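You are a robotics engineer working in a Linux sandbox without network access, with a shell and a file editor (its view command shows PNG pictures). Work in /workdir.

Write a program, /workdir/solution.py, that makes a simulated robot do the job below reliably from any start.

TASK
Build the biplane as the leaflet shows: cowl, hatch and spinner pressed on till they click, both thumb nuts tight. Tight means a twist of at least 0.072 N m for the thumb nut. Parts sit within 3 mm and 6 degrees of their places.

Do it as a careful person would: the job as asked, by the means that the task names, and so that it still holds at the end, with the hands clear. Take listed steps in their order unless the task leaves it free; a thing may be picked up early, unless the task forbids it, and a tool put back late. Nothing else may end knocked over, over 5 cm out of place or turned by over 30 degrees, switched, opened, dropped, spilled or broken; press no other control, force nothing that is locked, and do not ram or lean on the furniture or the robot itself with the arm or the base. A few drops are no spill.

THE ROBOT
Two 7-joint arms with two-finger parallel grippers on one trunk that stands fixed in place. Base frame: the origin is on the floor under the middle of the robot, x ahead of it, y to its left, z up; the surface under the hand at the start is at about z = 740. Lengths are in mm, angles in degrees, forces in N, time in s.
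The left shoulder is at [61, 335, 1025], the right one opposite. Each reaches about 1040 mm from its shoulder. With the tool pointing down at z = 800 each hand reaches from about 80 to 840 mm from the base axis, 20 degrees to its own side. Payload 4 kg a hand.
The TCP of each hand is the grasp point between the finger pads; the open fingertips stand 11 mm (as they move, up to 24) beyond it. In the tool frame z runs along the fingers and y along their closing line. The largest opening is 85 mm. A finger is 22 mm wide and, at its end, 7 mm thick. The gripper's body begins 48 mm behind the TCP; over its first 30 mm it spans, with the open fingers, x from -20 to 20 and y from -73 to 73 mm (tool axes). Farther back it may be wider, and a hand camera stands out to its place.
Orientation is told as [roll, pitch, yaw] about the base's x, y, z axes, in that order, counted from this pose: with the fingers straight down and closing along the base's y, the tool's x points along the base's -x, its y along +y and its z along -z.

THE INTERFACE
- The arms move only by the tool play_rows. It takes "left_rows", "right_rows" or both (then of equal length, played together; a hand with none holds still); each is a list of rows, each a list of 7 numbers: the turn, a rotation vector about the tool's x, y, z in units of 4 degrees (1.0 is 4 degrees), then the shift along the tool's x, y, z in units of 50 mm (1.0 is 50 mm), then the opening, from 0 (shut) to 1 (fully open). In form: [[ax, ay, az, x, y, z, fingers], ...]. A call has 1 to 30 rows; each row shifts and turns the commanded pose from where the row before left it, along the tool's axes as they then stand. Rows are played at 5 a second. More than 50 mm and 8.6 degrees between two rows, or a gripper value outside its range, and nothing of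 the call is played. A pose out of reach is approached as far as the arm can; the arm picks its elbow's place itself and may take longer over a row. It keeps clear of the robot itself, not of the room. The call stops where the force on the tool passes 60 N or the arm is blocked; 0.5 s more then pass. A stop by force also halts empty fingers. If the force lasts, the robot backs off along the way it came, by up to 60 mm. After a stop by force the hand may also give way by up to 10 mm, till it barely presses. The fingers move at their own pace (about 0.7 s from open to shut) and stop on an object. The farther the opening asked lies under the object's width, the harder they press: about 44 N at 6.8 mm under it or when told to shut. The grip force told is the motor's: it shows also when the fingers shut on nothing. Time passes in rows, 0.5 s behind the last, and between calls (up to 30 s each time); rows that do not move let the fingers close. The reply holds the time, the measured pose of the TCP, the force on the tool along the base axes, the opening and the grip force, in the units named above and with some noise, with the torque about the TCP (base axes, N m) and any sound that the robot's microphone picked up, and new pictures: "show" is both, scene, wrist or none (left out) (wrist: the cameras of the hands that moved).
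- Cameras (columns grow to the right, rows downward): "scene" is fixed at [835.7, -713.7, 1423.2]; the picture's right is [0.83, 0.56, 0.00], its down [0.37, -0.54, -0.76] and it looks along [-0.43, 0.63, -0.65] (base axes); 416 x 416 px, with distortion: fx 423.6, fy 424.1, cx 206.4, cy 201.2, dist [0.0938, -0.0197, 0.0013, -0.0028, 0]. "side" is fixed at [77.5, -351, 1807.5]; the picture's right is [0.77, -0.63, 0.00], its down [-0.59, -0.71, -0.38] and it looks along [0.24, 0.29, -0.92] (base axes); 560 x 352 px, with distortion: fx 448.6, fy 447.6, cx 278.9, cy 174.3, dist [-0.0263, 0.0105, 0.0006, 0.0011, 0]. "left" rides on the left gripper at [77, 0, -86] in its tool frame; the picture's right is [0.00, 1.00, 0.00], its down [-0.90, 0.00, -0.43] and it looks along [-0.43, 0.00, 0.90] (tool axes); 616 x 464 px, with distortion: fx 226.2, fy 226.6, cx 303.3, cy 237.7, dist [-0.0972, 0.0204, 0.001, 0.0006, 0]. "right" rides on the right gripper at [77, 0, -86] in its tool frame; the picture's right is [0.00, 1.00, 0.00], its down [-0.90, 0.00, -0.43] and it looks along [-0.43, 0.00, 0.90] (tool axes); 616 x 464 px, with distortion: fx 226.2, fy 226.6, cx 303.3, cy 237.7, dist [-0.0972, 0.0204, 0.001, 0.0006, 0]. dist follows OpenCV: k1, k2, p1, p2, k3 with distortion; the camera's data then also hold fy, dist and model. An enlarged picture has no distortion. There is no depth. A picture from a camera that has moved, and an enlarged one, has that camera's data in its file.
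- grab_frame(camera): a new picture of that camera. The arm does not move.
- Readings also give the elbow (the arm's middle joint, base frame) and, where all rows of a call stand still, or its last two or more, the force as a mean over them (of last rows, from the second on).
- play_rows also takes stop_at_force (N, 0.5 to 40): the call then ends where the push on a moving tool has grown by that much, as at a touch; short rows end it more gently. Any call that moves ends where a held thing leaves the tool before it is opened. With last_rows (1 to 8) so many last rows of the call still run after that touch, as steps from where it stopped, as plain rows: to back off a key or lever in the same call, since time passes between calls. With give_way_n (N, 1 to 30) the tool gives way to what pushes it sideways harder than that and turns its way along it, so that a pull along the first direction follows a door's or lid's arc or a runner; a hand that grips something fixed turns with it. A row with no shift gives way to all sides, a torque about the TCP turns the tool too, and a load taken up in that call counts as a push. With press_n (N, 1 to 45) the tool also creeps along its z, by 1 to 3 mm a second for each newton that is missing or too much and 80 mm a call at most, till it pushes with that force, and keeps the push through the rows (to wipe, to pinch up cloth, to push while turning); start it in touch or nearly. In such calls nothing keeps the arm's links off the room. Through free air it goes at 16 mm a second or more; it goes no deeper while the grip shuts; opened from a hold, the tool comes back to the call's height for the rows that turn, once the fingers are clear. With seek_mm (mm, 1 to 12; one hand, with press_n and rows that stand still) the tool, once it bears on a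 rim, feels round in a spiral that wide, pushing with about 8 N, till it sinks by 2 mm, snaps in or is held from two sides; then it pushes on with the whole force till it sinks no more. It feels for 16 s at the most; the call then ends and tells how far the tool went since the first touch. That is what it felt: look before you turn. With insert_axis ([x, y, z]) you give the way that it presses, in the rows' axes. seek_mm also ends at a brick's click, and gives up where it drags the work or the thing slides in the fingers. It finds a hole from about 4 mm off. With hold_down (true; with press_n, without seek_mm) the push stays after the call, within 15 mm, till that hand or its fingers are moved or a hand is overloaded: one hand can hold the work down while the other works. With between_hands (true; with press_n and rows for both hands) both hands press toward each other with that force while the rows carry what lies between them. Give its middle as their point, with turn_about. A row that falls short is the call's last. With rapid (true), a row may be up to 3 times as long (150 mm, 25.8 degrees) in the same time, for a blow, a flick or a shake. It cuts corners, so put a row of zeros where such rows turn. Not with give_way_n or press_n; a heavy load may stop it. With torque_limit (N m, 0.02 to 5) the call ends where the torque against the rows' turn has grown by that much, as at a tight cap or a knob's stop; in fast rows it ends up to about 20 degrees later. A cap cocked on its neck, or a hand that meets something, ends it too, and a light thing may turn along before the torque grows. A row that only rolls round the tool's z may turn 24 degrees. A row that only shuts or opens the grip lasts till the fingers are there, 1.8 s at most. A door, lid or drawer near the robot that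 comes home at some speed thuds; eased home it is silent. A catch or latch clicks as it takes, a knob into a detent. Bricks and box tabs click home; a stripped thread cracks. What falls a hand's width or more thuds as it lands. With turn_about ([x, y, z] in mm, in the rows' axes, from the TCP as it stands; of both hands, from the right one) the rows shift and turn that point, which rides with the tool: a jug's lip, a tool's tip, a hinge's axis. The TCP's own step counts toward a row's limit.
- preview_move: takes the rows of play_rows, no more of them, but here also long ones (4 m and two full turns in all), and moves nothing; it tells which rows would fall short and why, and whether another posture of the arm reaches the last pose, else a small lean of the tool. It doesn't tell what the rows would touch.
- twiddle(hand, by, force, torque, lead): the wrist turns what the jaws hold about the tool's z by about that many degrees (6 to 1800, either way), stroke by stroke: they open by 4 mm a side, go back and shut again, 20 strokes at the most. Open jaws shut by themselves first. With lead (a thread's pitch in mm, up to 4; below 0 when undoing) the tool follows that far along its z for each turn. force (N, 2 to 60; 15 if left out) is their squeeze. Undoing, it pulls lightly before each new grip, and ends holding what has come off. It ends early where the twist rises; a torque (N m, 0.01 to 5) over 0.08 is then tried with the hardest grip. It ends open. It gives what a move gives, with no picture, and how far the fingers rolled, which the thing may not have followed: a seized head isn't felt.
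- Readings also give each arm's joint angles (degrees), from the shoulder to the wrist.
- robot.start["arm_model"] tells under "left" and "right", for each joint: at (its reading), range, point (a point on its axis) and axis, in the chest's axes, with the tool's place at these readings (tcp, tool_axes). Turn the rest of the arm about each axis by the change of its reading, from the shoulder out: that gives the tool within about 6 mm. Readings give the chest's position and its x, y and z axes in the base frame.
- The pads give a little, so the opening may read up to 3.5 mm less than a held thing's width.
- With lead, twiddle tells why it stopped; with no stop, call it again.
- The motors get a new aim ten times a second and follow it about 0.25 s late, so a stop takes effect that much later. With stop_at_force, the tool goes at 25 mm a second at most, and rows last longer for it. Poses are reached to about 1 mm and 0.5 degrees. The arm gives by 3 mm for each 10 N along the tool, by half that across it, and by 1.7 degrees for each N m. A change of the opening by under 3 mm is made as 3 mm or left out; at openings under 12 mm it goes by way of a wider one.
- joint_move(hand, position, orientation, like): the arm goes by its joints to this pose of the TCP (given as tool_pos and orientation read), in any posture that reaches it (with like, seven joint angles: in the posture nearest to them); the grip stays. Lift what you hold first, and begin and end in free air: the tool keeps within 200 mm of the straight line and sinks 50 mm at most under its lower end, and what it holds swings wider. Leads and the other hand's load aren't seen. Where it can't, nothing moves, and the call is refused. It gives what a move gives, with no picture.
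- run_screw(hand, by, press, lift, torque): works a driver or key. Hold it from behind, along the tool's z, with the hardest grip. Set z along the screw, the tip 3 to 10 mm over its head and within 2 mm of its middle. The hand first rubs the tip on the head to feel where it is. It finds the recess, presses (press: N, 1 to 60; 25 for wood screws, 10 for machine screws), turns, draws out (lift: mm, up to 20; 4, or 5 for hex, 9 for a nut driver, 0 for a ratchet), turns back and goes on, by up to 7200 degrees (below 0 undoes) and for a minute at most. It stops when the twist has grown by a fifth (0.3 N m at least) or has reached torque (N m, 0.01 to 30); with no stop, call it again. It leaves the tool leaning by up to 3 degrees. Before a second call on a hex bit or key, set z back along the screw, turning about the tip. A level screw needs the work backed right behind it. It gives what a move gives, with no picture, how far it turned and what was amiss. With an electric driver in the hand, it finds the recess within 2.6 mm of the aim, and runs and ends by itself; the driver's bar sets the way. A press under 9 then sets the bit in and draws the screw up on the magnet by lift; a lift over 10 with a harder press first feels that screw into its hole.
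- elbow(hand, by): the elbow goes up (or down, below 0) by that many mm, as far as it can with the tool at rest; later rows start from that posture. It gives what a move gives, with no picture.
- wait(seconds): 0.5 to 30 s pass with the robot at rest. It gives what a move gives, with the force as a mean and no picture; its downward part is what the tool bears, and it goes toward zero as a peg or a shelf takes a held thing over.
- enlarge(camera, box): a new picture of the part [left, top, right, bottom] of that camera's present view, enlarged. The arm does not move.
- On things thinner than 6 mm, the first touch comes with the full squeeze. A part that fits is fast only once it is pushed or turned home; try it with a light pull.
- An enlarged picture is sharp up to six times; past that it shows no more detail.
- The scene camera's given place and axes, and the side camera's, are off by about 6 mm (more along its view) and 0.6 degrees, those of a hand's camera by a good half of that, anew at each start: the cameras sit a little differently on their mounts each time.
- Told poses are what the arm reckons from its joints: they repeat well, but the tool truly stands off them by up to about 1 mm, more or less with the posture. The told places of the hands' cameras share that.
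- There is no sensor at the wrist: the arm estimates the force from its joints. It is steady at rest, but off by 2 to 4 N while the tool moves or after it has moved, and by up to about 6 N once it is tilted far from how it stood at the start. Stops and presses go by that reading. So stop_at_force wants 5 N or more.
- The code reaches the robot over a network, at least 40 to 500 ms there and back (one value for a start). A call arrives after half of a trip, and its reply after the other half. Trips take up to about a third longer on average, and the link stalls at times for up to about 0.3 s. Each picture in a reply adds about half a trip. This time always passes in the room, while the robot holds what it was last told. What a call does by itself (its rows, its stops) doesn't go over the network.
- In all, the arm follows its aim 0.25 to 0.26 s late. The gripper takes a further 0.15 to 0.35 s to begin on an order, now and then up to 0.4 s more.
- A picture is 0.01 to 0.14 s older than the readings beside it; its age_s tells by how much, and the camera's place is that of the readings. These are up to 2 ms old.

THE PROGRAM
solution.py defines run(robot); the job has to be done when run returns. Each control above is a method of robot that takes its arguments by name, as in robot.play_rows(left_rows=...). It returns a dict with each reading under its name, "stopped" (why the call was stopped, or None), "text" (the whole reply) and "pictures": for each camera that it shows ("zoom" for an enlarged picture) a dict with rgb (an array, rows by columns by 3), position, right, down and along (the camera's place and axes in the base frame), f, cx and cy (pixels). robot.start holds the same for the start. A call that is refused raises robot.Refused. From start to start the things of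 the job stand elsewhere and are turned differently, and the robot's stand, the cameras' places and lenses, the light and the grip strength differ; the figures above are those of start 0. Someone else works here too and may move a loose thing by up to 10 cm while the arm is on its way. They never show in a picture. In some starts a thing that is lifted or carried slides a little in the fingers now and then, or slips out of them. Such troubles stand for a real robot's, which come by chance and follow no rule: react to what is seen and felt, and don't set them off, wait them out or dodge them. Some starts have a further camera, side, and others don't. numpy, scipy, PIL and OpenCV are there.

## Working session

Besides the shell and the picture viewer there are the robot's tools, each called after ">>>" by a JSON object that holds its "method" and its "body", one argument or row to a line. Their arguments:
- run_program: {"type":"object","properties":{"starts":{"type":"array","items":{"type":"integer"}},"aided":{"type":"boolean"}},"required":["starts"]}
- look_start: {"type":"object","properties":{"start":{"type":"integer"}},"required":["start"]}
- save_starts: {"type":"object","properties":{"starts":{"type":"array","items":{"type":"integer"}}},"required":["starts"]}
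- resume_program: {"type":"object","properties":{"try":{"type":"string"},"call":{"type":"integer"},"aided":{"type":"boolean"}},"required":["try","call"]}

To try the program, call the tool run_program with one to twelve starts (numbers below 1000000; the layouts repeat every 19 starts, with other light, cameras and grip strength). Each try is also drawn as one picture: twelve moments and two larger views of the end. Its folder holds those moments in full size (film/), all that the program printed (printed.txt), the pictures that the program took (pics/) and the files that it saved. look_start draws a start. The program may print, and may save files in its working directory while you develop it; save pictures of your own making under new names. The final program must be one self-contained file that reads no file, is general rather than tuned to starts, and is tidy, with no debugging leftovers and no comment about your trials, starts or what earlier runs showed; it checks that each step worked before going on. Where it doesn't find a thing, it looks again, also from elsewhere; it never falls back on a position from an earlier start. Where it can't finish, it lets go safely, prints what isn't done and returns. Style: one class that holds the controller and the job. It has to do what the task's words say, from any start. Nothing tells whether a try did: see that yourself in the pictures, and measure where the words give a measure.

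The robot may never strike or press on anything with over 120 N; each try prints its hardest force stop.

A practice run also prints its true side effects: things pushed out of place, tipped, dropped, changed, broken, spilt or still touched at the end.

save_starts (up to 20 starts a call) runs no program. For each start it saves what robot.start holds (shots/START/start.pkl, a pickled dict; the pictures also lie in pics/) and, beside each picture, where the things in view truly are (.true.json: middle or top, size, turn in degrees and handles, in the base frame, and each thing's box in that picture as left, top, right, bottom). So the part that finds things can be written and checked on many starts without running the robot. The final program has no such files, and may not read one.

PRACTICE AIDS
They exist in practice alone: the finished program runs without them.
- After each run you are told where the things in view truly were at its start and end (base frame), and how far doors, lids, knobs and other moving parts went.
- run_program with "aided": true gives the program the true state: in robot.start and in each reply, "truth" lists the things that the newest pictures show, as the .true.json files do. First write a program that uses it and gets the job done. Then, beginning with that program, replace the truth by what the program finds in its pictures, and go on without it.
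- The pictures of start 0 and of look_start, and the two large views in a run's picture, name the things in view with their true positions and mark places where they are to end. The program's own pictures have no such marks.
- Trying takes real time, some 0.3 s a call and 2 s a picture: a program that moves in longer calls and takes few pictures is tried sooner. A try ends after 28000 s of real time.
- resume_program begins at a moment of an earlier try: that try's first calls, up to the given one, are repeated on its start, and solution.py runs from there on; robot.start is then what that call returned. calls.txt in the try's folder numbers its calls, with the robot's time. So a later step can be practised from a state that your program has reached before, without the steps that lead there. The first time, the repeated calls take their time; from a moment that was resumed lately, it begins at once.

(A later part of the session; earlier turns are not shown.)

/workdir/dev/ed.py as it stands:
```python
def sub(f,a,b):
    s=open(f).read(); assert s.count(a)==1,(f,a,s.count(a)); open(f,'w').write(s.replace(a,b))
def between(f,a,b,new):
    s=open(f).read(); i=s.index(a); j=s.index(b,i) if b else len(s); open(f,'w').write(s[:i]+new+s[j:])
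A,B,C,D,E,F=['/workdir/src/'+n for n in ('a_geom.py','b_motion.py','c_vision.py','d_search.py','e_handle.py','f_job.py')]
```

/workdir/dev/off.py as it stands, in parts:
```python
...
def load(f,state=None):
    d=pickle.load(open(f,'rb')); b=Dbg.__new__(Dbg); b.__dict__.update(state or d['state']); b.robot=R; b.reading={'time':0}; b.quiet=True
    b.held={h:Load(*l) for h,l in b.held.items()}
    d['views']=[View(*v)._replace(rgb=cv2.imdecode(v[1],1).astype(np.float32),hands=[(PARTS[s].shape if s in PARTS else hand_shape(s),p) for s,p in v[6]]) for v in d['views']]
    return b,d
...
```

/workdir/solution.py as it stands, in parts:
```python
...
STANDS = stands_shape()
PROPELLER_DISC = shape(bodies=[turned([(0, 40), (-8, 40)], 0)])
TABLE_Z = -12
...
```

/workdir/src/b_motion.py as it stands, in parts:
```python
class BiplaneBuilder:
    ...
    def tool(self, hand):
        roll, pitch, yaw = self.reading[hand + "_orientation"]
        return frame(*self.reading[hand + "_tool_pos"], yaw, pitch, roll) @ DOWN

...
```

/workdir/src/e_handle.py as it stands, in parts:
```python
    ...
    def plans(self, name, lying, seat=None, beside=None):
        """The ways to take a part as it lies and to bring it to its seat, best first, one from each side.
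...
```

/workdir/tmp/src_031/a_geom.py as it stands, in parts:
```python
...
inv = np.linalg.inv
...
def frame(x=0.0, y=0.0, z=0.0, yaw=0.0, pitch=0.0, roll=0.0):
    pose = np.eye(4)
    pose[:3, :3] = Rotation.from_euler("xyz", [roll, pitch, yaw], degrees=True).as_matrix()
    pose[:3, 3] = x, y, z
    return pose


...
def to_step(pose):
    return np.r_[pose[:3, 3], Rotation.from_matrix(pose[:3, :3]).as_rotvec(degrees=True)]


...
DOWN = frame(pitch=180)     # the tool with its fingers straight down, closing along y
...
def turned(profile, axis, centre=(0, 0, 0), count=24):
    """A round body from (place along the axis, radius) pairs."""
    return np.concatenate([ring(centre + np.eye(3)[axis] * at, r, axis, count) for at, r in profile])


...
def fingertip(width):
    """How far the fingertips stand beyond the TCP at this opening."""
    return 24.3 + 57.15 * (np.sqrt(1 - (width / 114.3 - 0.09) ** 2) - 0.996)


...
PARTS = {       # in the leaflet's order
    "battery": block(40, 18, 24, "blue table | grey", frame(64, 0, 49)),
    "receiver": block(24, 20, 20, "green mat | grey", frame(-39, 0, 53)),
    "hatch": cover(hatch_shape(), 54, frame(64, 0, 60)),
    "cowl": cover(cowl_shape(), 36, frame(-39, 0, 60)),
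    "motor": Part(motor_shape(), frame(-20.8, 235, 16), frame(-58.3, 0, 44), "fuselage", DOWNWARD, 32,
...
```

```bash
cd /workdir && sed -n 290,545p src/e_handle.py; cat src/f_job.py
```

```text
    def wiggle(self, hand, way, radius):
        """Feels for the way in: with a light push, it circles and turns to and fro."""
        start, across = self.aim[hand], null_space([way])
        depth = 2.5 if way[2] < -0.5 else 1.0      # sideways the arm is stiffer, and the plane less firm
        legs = []
        for step in range(1, 25):
            angle, size = step * np.pi / 4, max(np.sin(step * np.pi / 24), 0) ** 0.7
            shift = way * min(step, depth) + across @ (np.cos(angle), np.sin(angle)) * radius * size
            rocking = from_step(np.r_[0, 0, 0, way @ start[:3, :3] * np.sin(angle * 2 / 3) * size * 1.5])
            legs.append((shifted(start, shift) @ rocking, None))
        self.follow(hand, legs)

    def press(self, hand, goal, way, limit):
        """Presses on step by step until a click is heard; gives up at the limit, in N, or past the goal."""
        idle, step = self.force(hand), 2.0 if way[2] < -0.5 else 0.7
        for _ in range(30):
            if self.clicked or (idle - self.force(hand)) @ way > limit or (self.tool(hand) - goal)[:3, 3] @ way > 4:
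                break
            self.move(hand, shifted(self.aim[hand], way * step))
        self.fast = self.clicked

    def carrier(self, name):
        """The pose of the thing that takes a part, and the part's seat in that thing's frame."""
        part = PARTS[name]
        if part.onto in PARTS:
            return self.poses[part.onto], inv(PARTS[part.onto].seat) @ part.seat
        return self.plane, part.seat

    def move_plane(self, pose):
        """Takes note of where the fuselage was seen.  In its chocks it stands level, and if it has gone
        lengthwise by more than its play, the board has slid with it."""
        if self.in_chocks(pose):
            pose = frame(*pose[:2, 3], self.board[2, 3], heading(pose))
            along = (inv(self.board) @ pose)[0, 3]
            slide = self.board[:3, 0] * (along - np.clip(along, -1.5, 1.5))
            self.board = shifted(self.board, slide)
            for name in set(self.poses) - set(self.mounted):
                self.poses[name] = shifted(self.poses[name], slide)
        for name in self.mounted:
            self.poses[name] = pose @ inv(self.plane) @ self.poses[name]
        self.plane = pose

    def in_chocks(self, pose):
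        _, across, height, roll, _, yaw = to_step(inv(self.board) @ pose)
        return abs(across) < 4.5 and height < 2 and abs(roll) < 1.5 and abs(yaw) < 2

    def watch(self, hand, name, pose, seat=None):
        """Brings this free hand's camera to where it sees a part from the side, clear of the other hand,
        which may be about to take it from this pose to a seat; False if it cannot."""
        other = self.other(hand)
        body = hand_shape(round(self.width(other)), None)
        busy = [(body, self.tool(other)), (PARTS[name].shape, pose)]
        if seat is not None:
            busy.append((body, seat @ inv(pose) @ self.tool(other)))
        options = []
        for swing, tilt in product((0, 25, -25), (22, 8)):
            yaw = heading(self.plane) + HANDS[hand] * (swing - 90)
            tool = self.viewpoint(hand, middle_at(name, pose), 310, yaw, tilt, 38)
            view = self.planned_view(hand, tool)
            seen, _ = self.edge_points(view, PARTS[name].shape, pose, self.in_the_way(view, name), 1)
            if clearance(apply(tool, hand_points(FULL_OPENING)), busy + self.scene()) >= 20:
                options.append((len(seen) * (1 - abs(swing) / 200) * (1 + tilt / 60), tool))
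        self.opening[hand] = FULL_OPENING
        options.sort(key=lambda option: -option[0])
        return any(self.travel(hand, tool) for _, tool in options)

    def look_at_seat(self, hand, name, pose):
        """A picture of a part and of the edges that lie nearest to its seat, both lengthwise and across."""
        onto, (stood, offset) = PARTS[name].onto, self.carrier(name)
        view = self.planned_view(hand, self.tool(hand))
        points, directions = self.edge_points(view, shape_of(onto), stood, self.in_the_way(view, onto), 1)
        order = np.argsort(norm(points - middle_at(name, offset), axis=1))
        marks = [points[order[np.abs(directions[order, axis]) > 0.8][:80]] for axis in (0, 1)]
        return self.look(hand, np.r_[self.corners(name, pose), apply(stood, np.concatenate(marks))], 6)

    def sight(self, hand, name, pose, watched):
        """Pictures of a part at or near its seat, and that seat, all as this hand's arm reckons places."""
        onto, (stood, offset) = PARTS[name].onto, self.carrier(name)
        views = [self.look_at_seat(each, name, pose) for each in (hand, self.other(hand))[:1 + watched]]
        for play in (1.5, 6):
            fits = [self.fit([view], onto, stood, (play, play, height, 0.3, 0.3, play / 3), stood @ offset)
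                    for view, height in zip(views, (0.4, 0.8))]
            seen = [fit for fit in fits if fit.score >= GOOD_FIT + 0.05 and fit.doubt < 1]
            if seen:
                break
        self.require(seen, f"the {onto} is not to be seen in its place")
        stood = min(seen, key=lambda fit: max(fit.doubt, 0.6)).pose
        if len(seen) == 2 and max(fit.doubt for fit in seen) < 0.6:
            views[1] = views[1]._replace(camera=stood @ inv(fits[1].pose) @ views[1].camera)
        if onto in PARTS:
            self.move_plane(shifted(self.plane, ((stood - self.poses[onto]) @ offset)[:3, 3] * (1, 1, 0)))
            self.poses[onto] = stood
        else:
            self.move_plane(stood)
        return views, levelled(stood @ offset) if is_nut(name) else stood @ offset

    def measure_load(self, hand, views, unsure=False):
        """Finds how the part really lies in the fingers, where it may have slid or turned."""
        load, tool = self.held[hand], views[0].tool
        pads = tool @ frame(z=fingertip(load.width) - 6)
        swivel = 0.05 if is_nut(load.name) else 1      # a nut's lean is not to be seen in the dark
        rocking = 5 if unsure or load.width > 40 else 0.6      # what is held by its thin edges can also rock
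        skew = 4 if unsure else 0.8

        def fit(guess, spread):
            return self.fit(views, load.name, guess, np.repeat((1, swivel), 3) * spread, pads)

        best = first = fit(tool @ load.pose, (2, 0.4, 2, 0.4, 3, 0.4))
        for turn in (0, -14, 14, -30, 30) if first.score < 0.78 else ():
            rough = fit(pads @ frame(pitch=turn * swivel) @ inv(pads) @ tool @ load.pose, (5, 0.5, 5, rocking, 7, skew))
            fine = fit(rough.pose, (1, 0.3, 1, rocking / 4, 1.5, skew / 3))
            if fine.score > first.score + 0.05 and fine.support > best.support:
                best = fine
        change = to_step(inv(pads) @ best.pose @ inv(tool @ load.pose) @ pads)
        slid = norm(change[:3]) > 3 or norm(change[3:]) > 4
        self.held[hand] = load._replace(pose=inv(tool) @ best.pose)
        self.require(best.score >= GOOD_FIT + (0.12 if slid else -0.05), f"the {load.name} is unclear in the fingers")

    def carrier_gave_way(self, hand, name):
        """Whether a part has tipped the plane instead of going into its slot."""
        onto, (stood, offset) = PARTS[name].onto, self.carrier(name)
        views = [self.look_at_seat(hand, name, stood @ offset)]
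        fit = self.fit(views, onto, stood, (0.6, 1.5, 0.5, 2.5, 0.3, 0.5), self.plane)
        return fit.score < GOOD_FIT or ((stood - fit.pose) @ offset)[2, 3] > 2.5

    def feed(self, hand, goal):
        """Puts the part in from just before its seat; False if it did not go in."""
        name = self.held[hand].name
        part = PARTS[name]
        way = self.plane[:3, :3] @ part.way

        def push_on():
            self.push(hand, shifted(goal, way * part.beyond))
            return (goal - self.tool(hand))[:3, 3] @ way

        for distance in (5, 2):
            self.rest(hand)
            self.move(hand, shifted(goal, -way * (part.depth + distance)), 2)
        self.rest(hand)
        self.clicked = False
        left = push_on()
        if left > part.short:
            self.wiggle(hand, way, 1.6 if left > part.depth - 3 else 1.3 if part.click else 0.6)
            left = push_on()
        if part.click and (left < part.short or self.clicked):
            self.press(hand, goal, way, part.click)
            left = min(left, (goal - self.tool(hand))[:3, 3] @ way)
        self.move(hand, shifted(goal, -way * left), 5)
        return self.fast or left < part.short and not (part.beyond < 0 and self.carrier_gave_way(hand, name))

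    def insert(self, hand, plan):
        """Lines the part up by both cameras and puts it in, anew if it does not go."""
        name = self.held[hand].name
        part = PARTS[name]
        way = self.plane[:3, :3] @ part.way
        turn = inv(self.plane @ part.seat) @ plan.target
        lookout = shifted(plan.target @ inv(self.held[hand].pose),
                          self.plane[:3, :3] @ part.aside - way * (part.depth + 12))
        self.require(self.travel(hand, lookout), "the arm did not get to the plane")
        watched = self.watch(self.other(hand), name, lookout @ self.held[hand].pose, plan.target)
        for _ in range(3):
            self.rest(hand)
            views, seat = self.sight(hand, name, self.tool(hand) @ self.held[hand].pose, watched)
            self.measure_load(hand, views)
            goal = seat @ turn @ inv(self.held[hand].pose)
            self.require(self.room(name, goal, self.held[hand].width, -1), f"the {name} lies askew in the fingers")
            hover = shifted(goal, -way * (part.depth + 8))
            above = raised(hover, max(0, lookout[2, 3] - hover[2, 3]))
            self.require(self.follow(hand, [(above, None), (hover, None)]), "the arm did not get to the seat")
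            if self.feed(hand, goal):
                return watched
            self.move(hand, hover, 3)
            self.follow(hand, [(above, None), (lookout, None)])
        raise RuntimeError(f"the {name} does not go home")

    def release(self, hand):
        load = self.held.pop(hand)
        self.poses[load.name] = self.tool(hand) @ load.pose
        self.set_fingers(hand, load.width + np.clip(self.room(load.name, self.tool(hand), load.width, 0.5), 6, 10))

    def withdraw(self, hand):
        self.move(hand, self.aim[hand] @ frame(z=-45), 8)

    def hold_wing(self, hand, name, reach):
        """Grips a mounted wing across its chord, that far out, with the hand leaning away from the plane."""
        side, chord = HANDS[hand], PARTS[name].holds[0].width
        self.opening[hand] = chord + 18
        for lean in (45, 52, 38):
            tool = self.poses[name] @ frame(5, side * reach, 2, -90 * side, -lean) @ DOWN
            tool = tool @ frame(z=9 - fingertip(chord))
            if self.room(name, tool, chord, 2) and self.travel(hand, tool @ frame(z=-45), [tool]):
                self.require(self.move(hand, tool, 4, stop_at_force=8), f"the fingers met the {name}")
                self.set_fingers(hand, 0)
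                self.require(abs(self.width(hand) - chord) < 4, f"the fingers missed the {name}")
                return
        raise RuntimeError(f"the {hand} hand cannot get at the {name}")

    def let_go_of_wing(self, hand):
        self.set_fingers(hand, self.width(hand) + 18)
        self.withdraw(hand)

    def raise_wing(self, hand):
        """Lifts a lower wing out of its droop for a moment, so that its strut's tab finds its slot."""
        self.park(self.other(hand))
        self.hold_wing(hand, hand + " wing", 112)
        start, root = self.aim[hand], self.poses[hand + " wing"] @ frame(y=-7 * HANDS[hand], z=4)
        for roll in (2.6, 0.5):
            self.move(hand, root @ frame(roll=HANDS[hand] * roll) @ inv(root) @ start, 0.6)
        self.let_go_of_wing(hand)

    def press_home(self, name):
        """Presses with the shut fingers on a part that sits on the plane but has not clicked."""
        part = PARTS[name]
        way = self.plane[:3, :3] @ part.way
        button = np.array(part.way) * (part.shape.corners @ part.way).min() + ((-11, 0, -8) if part.way == AFT else 0)
        for hand, yaw in product(self.nearer_hands(self.plane[:3, 3]), (0, 180)):
            goal = self.plane @ part.seat @ frame(*button, yaw) @ DOWN @ frame(z=-fingertip(0))
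            self.park(self.other(hand))
            self.opening[hand] = 0.0
            if self.travel(hand, shifted(goal, -way * 15), [goal]):
                self.rest(hand)
                self.push(hand, goal)
                self.press(hand, goal, way, part.click if part.way == AFT else 45)
                self.move(hand, shifted(goal, -way * 15), 3)
                return hand
        raise RuntimeError(f"no hand can press on the {name}")

    def screw_down(self, hand):
        """Runs a nut down its stud, till the wrist has felt the full twist twice in a row.  The other hand
        keeps the plane from turning along."""
        helper, start = self.other(hand), self.aim[hand]
        load = self.held[hand]
        self.hold_wing(helper, "upper wing", 136)
        del self.held[hand]
        self.poses[load.name] = start @ load.pose
        stood, offset = self.carrier(load.name)
        thread = np.clip((self.poses[load.name] - stood @ offset)[2, 3] + 0.5, 0, THREAD)
        turned, stops = 0.0, 0
        for _ in range(14):
            self.note(self.robot.twiddle(hand=hand, by=90 if stops else 450, force=15, torque=TIGHT, lead=PITCH))
            self.aim[hand], self.opening[hand] = self.tool(hand), load.width + 9
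            turned += float(self.reading.get("fingers rolled") or 0)
            sunk = min(turned / 360 * PITCH, thread)
            self.poses[load.name] = raised(start @ load.pose, -sunk)
            stopped = self.reading["stopped"] or ""
            stops = stops + 1 if "torque" in stopped else 0
            if stops == 2 or "nothing" in stopped:
                break
            spin = heading(self.tool(hand) @ DOWN) - heading(start @ DOWN)
            self.move(hand, start @ frame(z=sunk, yaw=-spin), 2)
        self.fast = stops == 2
        self.let_go_of_wing(helper)
        self.require(self.fast, f"the {load.name} does not get tight")

    # ------------------------------------------------------------------------------------ the job

    def find_plane(self):
        """Looks where the plane stands after a mishap."""
        views = list(islice(self.look_round(apply(self.plane, (50, 0, 70)), 240), 2))
        best = Fit(self.plane)
        for yaw in (0, -10, 10, -20, 20) if views else ():
            self.move_plane(best.pose @ frame(yaw=yaw) if best.score < GOOD_FIT else best.pose)
            fit = Fit(self.plane)
            for spread in ((6, 6, 2, 2, 1, 4), (2, 2, 1, 1.5, 1, 1.5)):
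                fit = self.fit(views, "fuselage", fit.pose, spread)
            if fit.score > max(GOOD_FIT, best.score):
                best = fit
            if best.score > 0.75:
                break
        self.move_plane(best.pose)

    def put_plane_back(self):
        """Lifts the plane by its fuselage and stands it in its chocks again."""
        for hand, yaw in product(self.nearer_hands(self.plane[:3, 3]), (180, 0)):
            grip = frame(64, 0, 44, yaw) @ DOWN @ frame(z=-fingertip(38))
            self.park(self.other(hand))
            self.opening[hand] = 60
            if self.travel(hand, self.plane @ grip @ frame(z=-45), [self.plane @ grip, self.board @ grip]):
                self.require(self.move(hand, self.plane @ grip, 4, stop_at_force=8), "the fingers met the plane")
                self.set_fingers(hand, 0)
                self.move(hand, raised(self.aim[hand], 16), 2)
                self.move(hand, raised(self.board @ grip, 14), 2)
                self.push(hand, raised(self.board @ grip, -1))
                self.move_plane(self.tool(hand) @ inv(grip))
                self.set_fingers(hand, 60)
                self.withdraw(hand)
                return

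    def recover(self):
        self.clear_hands()
        self.find_plane()
        for _ in range(2):
            if not self.in_chocks(self.plane):
                self.put_plane_back()
                self.find_plane()

    def seen_at_seat(self, hand, name, watched):
        """Looks for a part that has been let go at its seat, and takes note of its pose there."""
        self.rest(hand)
        views, seat = self.sight(hand, name, self.poses[name], watched)
        seat = min((seat @ turn for turn in PARTS[name].alike), key=lambda pose: norm(pose - self.poses[name]))
        for spread in ((1.5, 1.5, 1.5, 2, 2, 2), (4, 4, 4, 6, 6, 6)):
            fit = self.fit(views, name, seat, spread, frame(*middle_at(name, seat)))
            if fit.score >= GOOD_FIT:
                self.poses[name] = fit.pose
                return True
        return False

    def seen_from_side(self, name, hands=HANDS):
        for hand in hands:
            self.park(self.other(hand))
            if self.watch(hand, name, self.poses[name]) and self.seen_at_seat(hand, name, False):
                return True
        return False

    def is_on(self, name, pose):
        """Whether a part with this pose sits in its place, or needs only to be pressed or screwed down."""
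        part, (stood, offset) = PARTS[name], self.carrier(name)
        shift = middle_at(name, inv(stood @ offset) @ pose) - middle_of(name)
        loose = (part.click or is_nut(name)) and not self.fast
        shift -= np.array(part.way) * np.clip(shift @ part.way, 2 - part.short if loose else 0, 0)
        return norm(shift) < 3 and turn_between(name, stood @ offset, pose) < (9 if loose else 5)

    def settle_upper_wing(self):
        """Makes sure that both struts' tabs are in the upper wing's slots."""
        for tries in range(4, -1, -1):
            error = inv(self.plane @ PARTS["upper wing"].seat) @ self.poses["upper wing"]
            gap, hand = max((apply(error, (0, 108 * side, 0))[2], each) for each, side in HANDS.items())
            if gap < 2.8:
                break
            self.require(tries and gap < 9, "a strut is not in its slot in the upper wing")
            self.raise_wing(hand)
            self.require(self.seen_from_side("upper wing", (hand, self.other(hand))), "the upper wing is not seen")

    def check_seat(self, name, hand=None, watched=False):
        """Makes sure that a part sits in its place.  What has clicked or got tight is there, even unseen."""
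        if not (hand and self.seen_at_seat(hand, name, watched) or self.seen_from_side(name) or self.fast):
            self.lose(name)
            raise RuntimeError(f"the {name} is not to be seen on the plane")
        if name == "upper wing":
            self.settle_upper_wing()
        self.require(self.fast or self.is_on(name, self.poses[name]), f"the {name} does not sit in its place")

    def take_up(self, name):
        """Gets a part into a hand so that it can be mounted, and gives that hand and its plan.  If it lies
        badly for that, it may only be laid better; then there are none."""
        lying = self.poses[name]
        choice = self.choose(name, self.plans(name, lying, self.plane @ PARTS[name].seat))
        if choice:
            self.pick(choice[0], name, *choice[1:])
            return choice[:2]
        taken = self.turn_over(name) if is_flat(name) and awkwardness(name, lying) > 45 else None
        if not (taken or self.shift(name) or self.nudge(name)):
            self.lose(name)
            raise RuntimeError(f"no hand can get at the {name}")
        return taken

    def clear_nuts(self):
        """Takes a nut from where the wings would cover it; False if there is none to take."""
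        return any(self.shift(nut) for nut in list(filter(is_nut, self.poses))
                   if clearance([self.poses[nut][:3, 3] + (0, 0, 116)], self.finished_plane(), 65) < 65)

    def attempt(self, name):
        """One go at a part, from wherever an earlier one has left it."""
        hand, watched = None, False
        if "wing" in name and self.clear_nuts():
            return
        if not self.is_on(name, self.poses[name]):
            taken = self.take_up(name)
            if not taken:
                return
            hand, watched = taken[0], self.insert(*taken)
        elif is_nut(name) and not self.fast:
            choice = self.choose(name, self.plans(name, self.poses[name], self.plane @ PARTS[name].seat))
            self.require(choice, f"no hand can get at the {name}")
            hand = choice[0]
            self.grasp(hand, name, *choice[1:])
        if hand:
            (self.screw_down if is_nut(name) else self.release)(hand)
            self.withdraw(hand)
        self.check_seat(name, hand, watched and not is_nut(name))
        if PARTS[name].click and not self.fast:
            self.press_home(name)
            self.check_seat(name)
            self.require(self.fast, f"the {name} has not clicked")
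        self.mounted.append(name)

    def clear_hands(self):
        """Lets go of what a hand still holds, and takes both hands away from the work."""
        for hand in sorted(HANDS, key=lambda each: each in self.held):
            load = self.held.get(hand)
            if load and not self.is_on(load.name, self.tool(hand) @ load.pose):
                self.lay_down(hand)
            elif load:
                self.release(hand)
                self.withdraw(hand)
            elif self.tool(hand)[2, 3] < self.safe_height(hand):
                self.set_fingers(hand, max(self.opening[hand], self.width(hand) + 6))
                self.withdraw(hand)
            self.park(hand)

    def mount(self, name):
        self.fast = troubled = False
        for _ in range(14):
            try:
                if troubled:
                    self.recover()
                troubled = False
                if not (self.search(name) or self.search(name)):
                    print(f"The {name} is not to be found.")
                    return False
                self.attempt(name)
            except (RuntimeError, self.robot.Refused) as trouble:
                print(f"{name}: {trouble}")
                troubled = True
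            if name in self.mounted:
                return True
        return False

    def finish(self):
        for _ in range(3):
            try:
                return self.clear_hands()
            except (RuntimeError, self.robot.Refused) as trouble:
                print(f"clearing the hands: {trouble}")

    def build(self):
        if self.find_board() and all(self.calibrate(hand) for hand in HANDS):
            for name in PARTS:
                if not self.mount(name):
                    break
            self.finish()
        else:
            print("The board is not to be made out.")
        left = [name for name in PARTS if name not in self.mounted]
        print("Not done: " + ", ".join(left) if left else "The biplane is built.")


def run(robot):
    BiplaneBuilder(robot).build()
```

```bash
cd /workdir && cat dev/debug.py dev/all.py dev/t6.py dev/off.py dev/show.sh dev/res.sh
```

```text
import pickle, time, os, traceback
def light(things): return [(next((k for k in PARTS if PARTS[k].shape is s),None) or round(2*s.bodies[0][:,1].min()),p) for s,p in things]
class Dbg(BiplaneBuilder):
    ntrouble=0; maxtrouble=10; nfit=0; save=True; quiet=False; tr=None
    def log(self,*a):
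        with open('log.txt','a') as f: print(f"[{self.reading['time']:.0f}s c{self.robot.n}]",*[np.round(x,2).tolist() if isinstance(x,np.ndarray) else round(float(x),2) if isinstance(x,float) else x for x in a],file=f)
    def rel(self,pose):
        return to_step(inv(self.board)@pose).round(1)
    def play(self,hand,rows,goal,**o):
        if not o and not self.nopath and self.board is not None and len(rows)>2 and any(abs(v)>1e-6 for v in rows[0][:6]): self.check_path(hand,rows)
        ok=super().play(hand,rows,goal,**o)
        if not ok and not o: self.log('!! NOT ARRIVED',hand,to_step(inv(goal)@self.tool(hand)),self.reading['stopped'])
        return ok
    def check_path(self,hand,rows):
        t=self.aim[hand]; o=self.other(hand); worst=(9,); pts=hand_points(round(max(self.opening[hand],self.width(hand))))
        busy=[(hand_shape(round(self.width(o)),None),self.tool(o))]
        for i,r in enumerate(rows):
            t=t@from_step(np.r_[np.array(r[3:6])*50,np.array(r[:3])*4])
            if t[2,3]<self.board[2,3]+230: worst=min(worst,(clearance(apply(t,pts),self.scene(),3),i,'hand'))
            worst=min(worst,(clearance(apply(t,pts[::5]),busy,15)-10,i,'other hand'))
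            if hand in self.held and 2<i<len(rows)-3 and t[2,3]<self.board[2,3]+230: worst=min(worst,(clearance(apply(t@self.held[hand][1],surface_points(PARTS[self.held[hand][0]].shape)),self.scene(),3),i,'load'))
        if worst[0]<0.0: self.log('!! PATH',hand,*worst,'of',len(rows))
    def fit(self,views,what,guess,spread,pivot=None):
        r=super().fit(views,what,guess,spread,pivot); pv=guess if pivot is None else pivot
        if self.quiet: return r
        Dbg.nfit+=1
        self.log(f'fit{Dbg.nfit}',what,f'{r.score:.2f} doubt {r.doubt:.2f}','d',to_step(inv(pv)@r.pose@inv(guess)@pv).round(1))
        if self.save: self.draw(views,what,r.pose,f'f{Dbg.nfit:03d}_{what.replace(" ","")}',dict(guess=guess,spread=spread,pivot=pivot))
        return r
    def overlay(self,v,what,pose):
        im=np.ascontiguousarray((255*(np.clip(v.rgb,0,255)/255)**.8).astype(np.uint8)[:,:,::-1])
        if pose is None: return im
        P,D=self.edge_points(v,shape_of(what),pose,self.in_the_way(v,what),7)
        if len(P):
            off,h=self.nearest_edges(self.edge_profiles(v,P,D,pose,pose,2)[0])
            for (a,b),o,m in zip(self.project(v,apply(pose,P)),off,h): cv2.circle(im,(int(a*16),int(b*16)),16,(255,255,0) if abs(o)<1.2 and m>7 else (255,0,255),-1,cv2.LINE_AA,4)
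        return im
    def draw(self,views,what,pose,name,extra={}):
        for k,v in enumerate(views): cv2.imwrite(f'{name}_{k}.jpg',self.overlay(v,what,pose))
        pickle.dump(dict(views=[tuple(v._replace(rgb=cv2.imencode('.jpg',np.clip(v.rgb+.5,0,255).astype(np.uint8),[cv2.IMWRITE_JPEG_QUALITY,98,cv2.IMWRITE_JPEG_SAMPLING_FACTOR,cv2.IMWRITE_JPEG_SAMPLING_FACTOR_444])[1],hands=light(v.hands))) for v in views],what=what,pose=pose,state=self.state(),**extra),open(name+'.pkl','wb'))
    KEEP='aim opening told_mount mount_error board plane poses held mounted clicked lost fast'.split()
    def state(self):
        d={k:getattr(self,k) for k in self.KEEP if hasattr(self,k)}; d['held']={h:tuple(l) for h,l in self.held.items()}; return d
    def checkpoint(self,tag):
        pickle.dump(dict(self.state(),arm_model=self.robot.start['arm_model']),open(f'state_{self.robot.n}.pkl','wb')); self.log('CHECKPOINT',tag,'call',self.robot.n,f'real {time.time()-self.t0:.0f} cpu {time.process_time():.0f}')
    t0=time.time()
    def calibrate(self,hand):
        r=super().calibrate(hand); self.log('mount',hand,r,to_step(self.mount_error[hand]),'board',to_step(self.board)); return r
    def candidates(self,view,name):
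        r=super().candidates(view,name)
        if not self.quiet:
            Dbg.nfit+=1; self.log(f'cand{Dbg.nfit}',name,[apply(inv(self.board),s)[:2].round().tolist() for s in r])
            if view is not getattr(self,'lastview',None): self.draw([view],name,None,f'f{Dbg.nfit:03d}_search')
            self.lastview=view
        return r
    def recognise(self,views,name,spot):
        q=self.quiet; self.quiet=True; t=time.process_time()
        try: r=super().recognise(views,name,spot)
        finally: self.quiet=q
        if not q:
            Dbg.nfit+=1; self.log(f'rec{Dbg.nfit}',name,f'{r.score:.2f}',*([] if r.pose is None else [self.rel(r.pose),'awk',round(awkwardness(name,r.pose))]),f'{time.process_time()-t:.1f}s')
            self.draw(views,name,r.pose,f'f{Dbg.nfit:03d}_R{name.replace(" ","")}',dict(spot=spot))
        return r
    def nudge(self,name):
        self.log('NUDGE',name); self.nopath=True; r=super().nudge(name); self.nopath=False; self.log('nudged',r); return r
    def press_home(self,name):
        self.log('PRESS HOME',name); return super().press_home(name)
    def hand_over(self,giver,plan):
        self.log('HAND OVER',giver,to_step(plan.grip.tool@frame(z=fingertip(plan.grip.width))@inv(DOWN)).round()); super().hand_over(giver,plan); self.log('handed over')
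    def way_out(self,hand):
        r=super().way_out(hand)
        if r.any(): self.log('way out',r.round())
        return r
    def lay_down(self,hand):
        n=self.held[hand].name; self.log('LAY DOWN',n); self.laying=True
        try: super().lay_down(hand)
        finally: self.laying=False
    laying=False
    def choose(self,name,plans,*a):
        t=time.process_time(); r=super().choose(name,plans,*a)
        if r: self.log('PLAN',name,r[0],'grip',to_step(r[1].grip.tool@frame(z=fingertip(r[1].grip.width))@inv(DOWN)).round(),'gap',r[1].gap,'from',self.rel(r[1].pose),'lean',round(angle_between((r[1].pose@r[1].grip.tool)[:3,2],DOWNWARD)),'to',None if r[1].target is None else self.rel(r[1].target),f'{time.process_time()-t:.1f}s')
        else: self.log('NO PLAN',name,f'{time.process_time()-t:.1f}s')
        return r
    def push(self,hand,goal):
        f0=self.force(hand); r=super().push(hand,goal); self.log('push','free' if r else 'stopped','left',(goal[:3,3]-self.tool(hand)[:3,3]).round(1),'dF',(self.force(hand)-f0).round(),'w',self.width(hand)); return r
    def wiggle(self,hand,way,r):
        t=self.tool(hand); f=self.force(hand); self.nopath=True; super().wiggle(hand,way,r); self.nopath=False; self.log('wiggle',r,(self.tool(hand)-t)[:3,3].round(1),(self.force(hand)-f).round())
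    nopath=False
    def watch(self,hand,*a):
        r=super().watch(hand,*a); self.log('watch',r,self.rel(self.aim[hand])[:3].round(),self.reading[hand+'_orientation']); return r
    def press(self,hand,goal,way,limit):
        self.trace=[]; self.tr=(hand,goal,way,self.force(hand)); super().press(hand,goal,way,limit); self.log('press',self.clicked,' '.join(self.trace)); self.tr=None
    def move(self,*a,**k):
        r=super().move(*a,**k)
        if self.tr: h,g,w,f=self.tr; self.trace.append(f"{(self.tool(h)-g)[:3,3]@w:.1f}/{(f-self.force(h))@w:.0f}")
        return r
    def set_fingers(self,hand,w):
        super().set_fingers(hand,w); self.log('fingers',hand,float(w),'->',self.width(hand),self.reading[hand+'_gripper_force'])
    def feed(self,hand,goal):
        self.log('feed clearance',clearance(apply(goal,hand_points(round(self.held[hand].width))),self.scene(),9)); return super().feed(hand,goal)
    def find_plane(self):
        super().find_plane(); self.log('PLANE',self.rel(self.plane),self.in_chocks(self.plane))
    def release(self,hand,*a):
        n,p,_=self.held[hand]; self.log('RELEASE',n,*(('at',self.rel(self.tool(hand)@p),'awk',round(awkwardness(n,self.tool(hand)@p))) if self.laying else ('rel seat',to_step(inv(self.plane@PARTS[n].seat)@self.tool(hand)@p).round(1)))); return super().release(hand,*a)
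    def attempt(self,name):
        try: return super().attempt(name)
        except Exception as e:
            self.log('!! TROUBLE',name,repr(e)[:300]); self.tr=None
            if not isinstance(e,RuntimeError): self.log(traceback.format_exc())
            self.ntrouble+=1
            if self.ntrouble>self.maxtrouble: raise KeyError('too many troubles')
            raise
    def mount(self,name):
        self.checkpoint('before '+name); self.log('==== MOUNT',name); r=super().mount(name)
        if name in self.poses: self.log('==== DONE',name,r,'rel seat',to_step(inv(self.plane@PARTS[name].seat)@self.poses[name]).round(1))
        return r
class Counter:
    def __init__(s,r,n=0): s._r=r; s.n=n; s.start=dict(r.start); s.Refused=r.Refused; s.lasttext=''
    def __getattr__(s,k):
        f=getattr(s._r,k)
        def g(**a):
            s.n+=1; r=f(**a); s.lasttext=r['text']
            extra={a_:str(b)[:110].split('; the commanded')[0] for a_,b in r.items() if k!='enlarge' and not any(a_.startswith(p) for p in('stopped in','stops so','left_','right_','chest','time','text','pictures','truth','left joints','right joints','left hand would','right hand would')) and b}
            if 'as much as was asked' in extra.get('stopped',''): del extra['stopped']
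            if extra and k!='preview_move':
                with open('log.txt','a') as fh: print(f'   c{s.n} {k}',extra,*([r[a['hand']+x] for x in('_tool_pos','_orientation')] if k=='twiddle' else []),file=fh)
            return r
        return g
def make(robot,state=None):
    if not state:
        pickle.dump(robot.start['pictures'],open('wide.pkl','wb')); return Dbg(Counter(robot))
    st=pickle.load(open(state,'rb')); c=Counter(robot,int(state.split('_')[-1][:-4])); c.start['arm_model']=st.pop('arm_model')
    c.start['pictures']=pickle.load(open(os.path.dirname(state)+'/wide.pkl','rb')); pickle.dump(c.start['pictures'],open('wide.pkl','wb'))
    b=Dbg(c); st['held']={h:Load(*l) for h,l in st['held'].items()}; b.__dict__.update(st); return b
def run(robot):
    b=make(robot)
    try: b.build()
    finally: b.checkpoint('end')
exec(open('/workdir/dev/off.py').read())
b,d=load('runs/031_start113/f089_Rtailplane.pkl'); b.lost={}; b.fast=False
def g(p): return to_step(p.grip.tool@frame(z=fingertip(p.grip.width))@inv(DOWN)).round().tolist(),p.gap
def T(): 
    global t; r=time.process_time()-t; t=time.process_time(); return f'{r:.1f}s'
t=time.process_time()
def ho(n,lying):
    b.poses[n]=lying
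    print(n,'direct',[g(p) for p in islice(b.plans(n,lying,b.plane@PARTS[n].seat),2)],T())
    for plan in islice(b.plans(n,None,b.plane@PARTS[n].seat),2):
        ps=list(islice(b.plans(n,lying,beside=plan.grip),3)); print('  taker',g(plan),[g(p) for p in ps],T())
        if ps:
            b.held={'right':Load(n,inv(ps[0].grip.tool),ps[0].grip.width)}
            for m in islice(b.meetings('right',plan),1): print('   meet',[(m@x.tool)[:3,2].round(2).tolist()+(m@x.tool)[:3,3].round().tolist() for x in (ps[0].grip,plan.grip)])
            b.held={}
    del b.poses[n]
ho('tailplane',d['pose'])
spot=b.board@frame(-60,-200,0,30)
for n in ('fin','left strut','left wing','upper wing'):
    ho(n,spot@max(postures(n),key=lambda p:awkwardness(n,p)))
def sh(n,lying):
    b.poses[n]=lying
    cost=lambda plan: min(c for c,_ in ways_down(n,inv(plan.grip.tool),plan.grip.width))+plan.grip.cost/2-plan.gap
    dr=next(b.plans(n,lying,b.plane@PARTS[n].seat),None)
    ps=sorted(b.plans(n,lying),key=cost)
    if not ps: print(n,'none'); return
    p=ps[0]; c,pose=min(ways_down(n,inv(p.grip.tool),p.grip.width),key=lambda w:w[0])
    print(n,'awk',round(awkwardness(n,lying)),'direct',dr and g(dr),len(ps),g(p),'lean',round(angle_between((p.pose@p.grip.tool)[:3,2],DOWNWARD)),'cost',round(c),'-> awk',round(awkwardness(n,pose)),'drop',b.corners(n,pose)[:,2].min().round(1),T()); del b.poses[n]
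for n in ('left nut','spinner','motor','propeller','cowl','hatch','battery'):
    for p in postures(n): sh(n,settled(n,spot@p))
"""offline helpers: load a saved fit"""
import sys,pickle,glob,os
sys.path.insert(0,'/workdir')
src=''.join(open(f).read() for f in sorted(glob.glob('/workdir/src/*.py')))+open('/workdir/dev/debug.py').read()
exec(compile(src,'sol','exec'))
class R: n=0
def load(f,state=None):
    d=pickle.load(open(f,'rb')); b=Dbg.__new__(Dbg); b.__dict__.update(state or d['state']); b.robot=R; b.reading={'time':0}; b.quiet=True
    b.held={h:Load(*l) for h,l in b.held.items()}
    d['views']=[View(*v)._replace(rgb=cv2.imdecode(v[1],1).astype(np.float32),hands=[(PARTS[s].shape if s in PARTS else hand_shape(s),p) for s,p in v[6]]) for v in d['views']]
    return b,d
def ortho(b,v,pose,x0,x1,y0,y1,res=0.1,grid=5):
    xs,ys=np.arange(x0,x1,res),np.arange(y0,y1,res)
    g=np.stack([*np.meshgrid(xs,ys),np.zeros((len(ys),len(xs)))],-1)
    px=b.project(v,apply(pose,g)).astype(np.float32)
    im=cv2.remap(v.rgb,px,None,cv2.INTER_CUBIC); im=np.ascontiguousarray((255*(np.clip(im,0,255)/255)**.75).astype(np.uint8)[:,:,::-1])
    if grid:
      for x in np.arange(np.ceil(x0/grid)*grid,x1,grid):
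        cv2.putText(im,f'{x:g}',(int((x-x0)/res)-8,10),0,.35,(255,255,0),1)
        for y in np.arange(np.ceil(y0/grid)*grid,y1,grid): cv2.circle(im,(int(round((x-x0)/res)),int(round((y-y0)/res))),1,(255,255,0),-1)
      for y in np.arange(np.ceil(y0/grid)*grid,y1,grid): cv2.putText(im,f'{y:g}',(0,int((y-y0)/res)+4),0,.35,(255,255,0),1)
    return im
#!/bin/bash
# usage: dev/show.sh [run] [grep pattern]  log of a run (default newest), compacted
cd /workdir; r=${1:-$(ls -d runs/* | tail -1)}; [ -d "$r" ] || r=$(ls -d runs/$1*|head -1); echo $r; sed 's/-0\.0\b/0/g; s/\b0\.0\b/0/g; s/\([0-9]\)\.0\b/\1/g; s/, /,/g' $r/log.txt | grep -E "${2:-.}"
#!/bin/bash
# usage: dev/res.sh RUN CALL part...   builds a solution that resumes there
cd /workdir; r=$1; c=$2; shift; shift; l=""; for p in "$@"; do l="$l'$p',"; done
cat > dev/r3.py <<EOT
def run(robot):
    b=make(robot,'/workdir/runs/$r/state_$c.pkl')
    for n in [$l]:
        if not b.mount(n): break
EOT
./mk.sh dev/r3.py
```

```bash
cd /workdir && ls runs/031_start110/state_* | head -30; ls runs/031_start110/*.pkl | grep -v state | head -3; cat > dev/t7.py <<'EOF'
exec(open('/workdir/dev/off.py').read())
f=sorted(glob.glob('runs/031_start110/f*.pkl'))[0]
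states=sorted(glob.glob('runs/031_start110/state_*.pkl'),key=lambda s:int(s.split('_')[-1][:-4]))
def g(p): return to_step(p.grip.tool@frame(z=fingertip(p.grip.width))@inv(DOWN)).round().tolist(),p.gap
for s,n in zip(states,PARTS):
    st=pickle.load(open(s,'rb')); b,d=load(f,st); b.lost={}; b.fast=False
    if n not in b.poses: print(n,'not known'); continue
    t=time.process_time()
    ps=list(islice(b.plans(n,b.poses[n],b.plane@PARTS[n].seat),3))
    print(n,[g(p) for p in ps],f'{time.process_time()-t:.1f}')
EOF
python3 dev/t7.py
```

```text
runs/031_start110/state_142.pkl
runs/031_start110/state_175.pkl
runs/031_start110/state_254.pkl
runs/031_start110/state_296.pkl
runs/031_start110/state_328.pkl
runs/031_start110/state_361.pkl
runs/031_start110/state_409.pkl
runs/031_start110/state_441.pkl
runs/031_start110/state_472.pkl
runs/031_start110/state_48.pkl
runs/031_start110/state_505.pkl
runs/031_start110/state_537.pkl
runs/031_start110/state_569.pkl
runs/031_start110/state_601.pkl
runs/031_start110/state_633.pkl
runs/031_start110/state_682.pkl
runs/031_start110/state_737.pkl
runs/031_start110/f001_fuselage.pkl
runs/031_start110/f002_fuselage.pkl
runs/031_start110/f003_fuselage.pkl
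battery not known
receiver [([0.0, 0.0, 11.0, 0.0, 0.0, 0.0], 16), ([0.0, 0.0, 11.0, 0.0, 0.0, 180.0], 16), ([-1.0, 0.0, 15.0, 0.0, -15.0, 0.0], 16)] 1.2
hatch [([0.0, 0.0, 2.0, 0.0, 0.0, 0.0], 16), ([0.0, 0.0, 2.0, 0.0, 0.0, 180.0], 16), ([0.0, 0.0, 5.0, 0.0, -15.0, 0.0], 16)] 0.6
cowl [([0.0, 0.0, 2.0, 0.0, 0.0, 0.0], 16), ([0.0, 0.0, 2.0, 0.0, 0.0, 180.0], 16), ([0.0, 0.0, 5.0, 0.0, -15.0, 0.0], 16)] 0.6
motor [([-21.0, 0.0, -6.0, 0.0, 0.0, 0.0], 16), ([-19.0, 0.0, -6.0, 0.0, -15.0, 0.0], 16), ([-27.0, 0.0, -5.0, 0.0, 15.0, 0.0], 16)] 0.7
propeller [([-4.0, 0.0, -7.0, 0.0, 0.0, 0.0], 16), ([-6.0, 0.0, -7.0, 0.0, 15.0, 0.0], 16), ([-2.0, 0.0, -7.0, 0.0, -15.0, 0.0], 16)] 0.2
spinner [] 0.7
tailplane [([15.0, 0.0, 1.0, 0.0, 0.0, 90.0], 16), ([15.0, 0.0, 1.0, -0.0, -0.0, -90.0], 16), ([15.0, -25.0, 1.0, -12.0, 12.0, 89.0], 16)] 0.6
fin [([5.0, 0.0, 18.0, 0.0, 0.0, 0.0], 16), ([3.0, 0.0, 18.0, 0.0, 15.0, 0.0], 16), ([7.0, 0.0, 18.0, 0.0, -15.0, 0.0], 16)] 0.4
left wing [([5.0, 68.0, -4.0, 0.0, 0.0, -90.0], 16), ([5.0, 66.0, -4.0, -12.0, -12.0, -89.0], 16), ([5.0, 65.0, -3.0, -24.0, -24.0, -88.0], 16)] 0.7
right wing [([5.0, -68.0, -4.0, 0.0, 0.0, 90.0], 10), ([5.0, -67.0, -2.0, 12.0, -12.0, 89.0], 10), ([5.0, -63.0, -4.0, -0.0, -0.0, -90.0], 10)] 0.8
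left strut [([0.0, 0.0, 42.0, 0.0, 0.0, 0.0], 16), ([0.0, 0.0, 42.0, 0.0, 0.0, 180.0], 16), ([-3.0, 0.0, 42.0, 0.0, 15.0, 0.0], 16)] 0.8
right strut [([0.0, 0.0, 42.0, 0.0, 0.0, 0.0], 16), ([0.0, 0.0, 42.0, 0.0, 0.0, 180.0], 16), ([-3.0, 0.0, 42.0, 0.0, 15.0, 0.0], 16)] 0.9
upper wing [([5.0, 0.0, -4.0, 0.0, 0.0, 90.0], 16), ([5.0, -2.0, -4.0, -12.0, 12.0, 89.0], 16), ([5.0, 2.0, -4.0, 12.0, -12.0, 89.0], 16)] 0.8
left nut [([0.0, 0.0, 4.0, 0.0, 0.0, 0.0], 16), ([0.0, 0.0, 4.0, 0.0, 0.0, 180.0], 16), ([0.0, 0.0, 4.0, 0.0, 0.0, 0.0], 16)] 0.2
right nut [([0.0, 0.0, 4.0, 0.0, 0.0, 0.0], 16), ([0.0, 0.0, 4.0, 0.0, 0.0, 180.0], 16), ([0.0, 0.0, 4.0, 0.0, 0.0, 0.0], 16)] 0.2
```

```bash
cd /workdir && python3 - <<'EOF'
exec(open('dev/ed.py').read())
sub(A,"turned([(0, 40), (-8, 40)], 0)","turned([(0, 28), (-8, 28)], 0)")
EOF
python3 dev/t7.py | grep spinner; python3 dev/t6.py
```

```text
spinner [([-12.0, 0.0, -6.0, 0.0, 0.0, 0.0], 16), ([-12.0, -0.0, 6.0, -180.0, 0.0, 0.0], 16), ([-12.0, -0.0, 6.0, -180.0, 0.0, 0.0], 16)] 0.2
tailplane direct [] 0.4s
  taker ([15.0, 0.0, 1.0, 0.0, 0.0, 90.0], 16) [([15.0, -25.0, 4.0, -127.0, 127.0, 0.0], 16), ([15.0, -25.0, 4.0, 127.0, 127.0, -0.0], 16), ([15.0, -25.0, 2.0, 119.0, -119.0, 16.0], 16)] 1.5s
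  taker ([15.0, 0.0, 1.0, -0.0, -0.0, -90.0], 16) [([15.0, -25.0, 4.0, -127.0, 127.0, 0.0], 16), ([15.0, -25.0, 4.0, 127.0, 127.0, -0.0], 16), ([15.0, -25.0, 2.0, 119.0, -119.0, 16.0], 16)] 1.9s
fin direct [] 0.7s
  taker ([5.0, 0.0, 18.0, 0.0, 0.0, 0.0], 16) [([-0.0, -2.0, -12.0, -69.0, 69.0, 69.0], 16), ([-0.0, -2.0, -12.0, -69.0, -69.0, -69.0], 16)] 0.1s
   meet [[0.0, 0.71, -0.71, 443.0, -222.0, 898.0], [0.0, -0.71, -0.71, 438.0, -168.0, 921.0]]
  taker ([3.0, 0.0, 18.0, 0.0, 15.0, 0.0], 16) [([-0.0, -2.0, -12.0, -69.0, 69.0, 69.0], 16), ([-0.0, -2.0, -12.0, -69.0, -69.0, -69.0], 16)] 0.1s
   meet [[0.01, 0.71, -0.71, 435.0, -222.0, 898.0], [0.01, -0.71, -0.71, 440.0, -168.0, 921.0]]
left strut direct [([-0.0, -1.0, 29.0, 47.0, -47.0, 81.0], 16), ([-0.0, -1.0, 29.0, 47.0, 47.0, -81.0], 16)] 2.2s
  taker ([0.0, 0.0, 42.0, 0.0, 0.0, 0.0], 16) [([0.0, 2.0, 29.0, 69.0, 69.0, -69.0], 16), ([0.0, 2.0, 29.0, 69.0, -69.0, 69.0], 16), ([0.0, 0.0, 34.0, 80.0, -80.0, 62.0], 16)] 0.5s
   meet [[-0.0, 0.71, -0.71, 440.0, -208.0, 927.0], [0.0, -0.71, -0.71, 440.0, -166.0, 938.0]]
  taker ([-3.0, 0.0, 42.0, 0.0, 15.0, 0.0], 16) [([0.0, 2.0, 29.0, 69.0, 69.0, -69.0], 16), ([0.0, 2.0, 29.0, 69.0, -69.0, 69.0], 16), ([0.0, 1.0, 29.0, 80.0, -80.0, 62.0], 16)] 0.6s
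   meet [[-0.01, 0.71, -0.71, 443.0, -208.0, 928.0], [-0.01, -0.71, -0.71, 436.0, -166.0, 938.0]]
left wing direct [] 0.6s
  taker ([5.0, 68.0, -4.0, 0.0, 0.0, -90.0], 16) [([5.0, 100.0, 6.0, 127.0, 127.0, -0.0], 16), ([5.0, 100.0, 6.0, -127.0, 127.0, 0.0], 16), ([5.0, 101.0, 4.0, 119.0, 119.0, -16.0], 16)] 2.5s
   meet [[0.0, 1.0, 0.0, 397.0, -202.0, 948.0], [-0.0, -1.0, -0.0, 429.0, -174.0, 948.0]]
  taker ([5.0, 66.0, -4.0, -12.0, -12.0, -89.0], 16) [([5.0, 100.0, 6.0, -127.0, 127.0, 0.0], 16), ([5.0, 100.0, 6.0, 127.0, 127.0, -0.0], 16), ([5.0, 99.0, 4.0, -119.0, -119.0, -16.0], 16)] 2.1s
   meet [[-0.0, 0.99, -0.13, 440.0, -196.0, 993.0], [-0.0, -0.99, -0.13, 440.0, -172.0, 961.0]]
upper wing direct [] 0.8s
  taker ([5.0, 0.0, -4.0, 0.0, 0.0, 90.0], 16) [] 6.4s
  taker ([5.0, -2.0, -4.0, -12.0, 12.0, 89.0], 16) [] 6.6s
left nut awk 180 direct None 87 ([8.0, 0.0, 1.0, -0.0, -120.0, -0.0], 16) lean 60 cost 99 -> awk 105 drop -0.0 4.9s
left nut awk 0 direct ([0.0, 0.0, 4.0, 0.0, 0.0, 0.0], 16) 89 ([0.0, 0.0, 4.0, 0.0, 0.0, 0.0], 16) lean 0 cost 0 -> awk 0 drop 0.0 3.7s
left nut awk 90 direct None 14 ([2.0, 0.0, 7.0, 0.0, -60.0, 0.0], 16) lean 30 cost 12 -> awk 15 drop 0.0 3.2s
spinner awk 90 direct None 8 ([-9.0, 0.0, -5.0, 0.0, -30.0, 0.0], 16) lean 60 cost 9 -> awk 15 drop 0.0 0.9s
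spinner awk 0 direct ([-12.0, -0.0, 6.0, -180.0, 0.0, 0.0], 16) 13 ([-12.0, 0.0, 6.0, 0.0, 180.0, 0.0], 16) lean 0 cost 0 -> awk 0 drop -0.0 3.2s
motor awk 90 direct None 31 ([-18.0, 0.0, -5.0, 0.0, -30.0, 0.0], 16) lean 60 cost 21 -> awk 15 drop 0.6 1.3s
motor awk 149 direct None 11 ([-13.0, 1.0, -0.0, -42.0, -101.0, 101.0], 16) lean 56 cost 95 -> awk 90 drop -0.0 0.1s
motor awk 14 direct None 8 ([-23.0, 0.0, 6.0, 178.0, -0.0, 23.0], 16) lean 1 cost 15 -> awk 15 drop 0.0 0.6s
propeller awk 90 direct ([-10.0, 0.0, 9.0, -174.0, 0.0, 47.0], 16) 14 ([-10.0, 0.0, 9.0, -174.0, 0.0, 47.0], 16) lean 60 cost 17 -> awk 15 drop 2.7 1.5s
propeller awk 90 direct None 14 ([2.0, -0.0, -9.0, 47.0, -0.0, 174.0], 16) lean 60 cost 17 -> awk 15 drop 2.7 1.4s
propeller awk 0 direct ([-4.0, -0.0, 5.0, -180.0, 0.0, 0.0], 16) 14 ([-4.0, 0.0, 5.0, 0.0, 180.0, 0.0], 16) lean 0 cost 0 -> awk 0 drop 0.0 0.9s
cowl awk 0 direct ([0.0, 0.0, 2.0, 0.0, 0.0, 0.0], 16) 30 ([0.0, 0.0, 2.0, 0.0, 0.0, 0.0], 16) lean 0 cost 0 -> awk 0 drop 0.0 2.6s
cowl awk 180 direct None 30 ([-3.0, 0.0, 7.0, 156.0, -0.0, 90.0], 16) lean 60 cost 93 -> awk 90 drop 0.0 1.9s
cowl awk 90 direct None 15 ([2.0, 0.0, 3.0, 0.0, -45.0, 0.0], 16) lean 45 cost 11 -> awk 15 drop 0.0 1.2s
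cowl awk 150 direct None 16 ([0.0, 3.0, 4.0, 24.0, -24.0, 88.0], 16) lean 60 cost 8 -> awk 0 drop 1.8 1.1s
hatch awk 0 direct ([0.0, 0.0, 2.0, 0.0, 0.0, 0.0], 16) 30 ([0.0, 0.0, 2.0, 0.0, 0.0, 0.0], 16) lean 0 cost 0 -> awk 0 drop 0.0 2.2s
hatch awk 180 direct None 29 ([1.0, 0.0, 6.0, -0.0, -135.0, -0.0], 16) lean 49 cost 94 -> awk 90 drop 0.0 0.7s
hatch awk 150 direct None 16 ([0.0, 3.0, 4.0, 24.0, -24.0, 88.0], 16) lean 60 cost 8 -> awk 0 drop 1.8 1.2s
hatch awk 90 direct ([2.0, 0.0, 8.0, 0.0, 30.0, 0.0], 16) 15 ([-2.0, 0.0, 3.0, 47.0, -0.0, 174.0], 16) lean 60 cost 9 -> awk 15 drop 0.0 0.6s
battery awk 151 direct None 30 ([0.0, 2.0, 5.0, -24.0, -24.0, -88.0], 16) lean 61 cost 4 -> awk 0 drop 0.3 5.1s
battery awk 180 direct None 30 ([-3.0, 0.0, 14.0, 156.0, -0.0, 90.0], 16) lean 60 cost 94 -> awk 90 drop 0.0 2.0s
battery awk 0 direct ([0.0, 0.0, 15.0, 0.0, 0.0, 0.0], 16) 30 ([0.0, 0.0, 3.0, 0.0, 0.0, 0.0], 16) lean 0 cost 0 -> awk 0 drop 0.0 2.5s
battery awk 87 direct ([0.0, 0.0, 17.0, 0.0, 0.0, 0.0], 10) 34 ([0.0, 0.0, 17.0, 0.0, 0.0, 0.0], 10) lean 45 cost 0 -> awk 0 drop 0.0 6.1s
battery awk 91 direct ([-6.0, 0.0, 21.0, 47.0, -0.0, 174.0], 16) 31 ([-5.0, 0.0, 4.0, 47.0, -0.0, 174.0], 16) lean 61 cost 7 -> awk 0 drop 1.3 3.5s
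```

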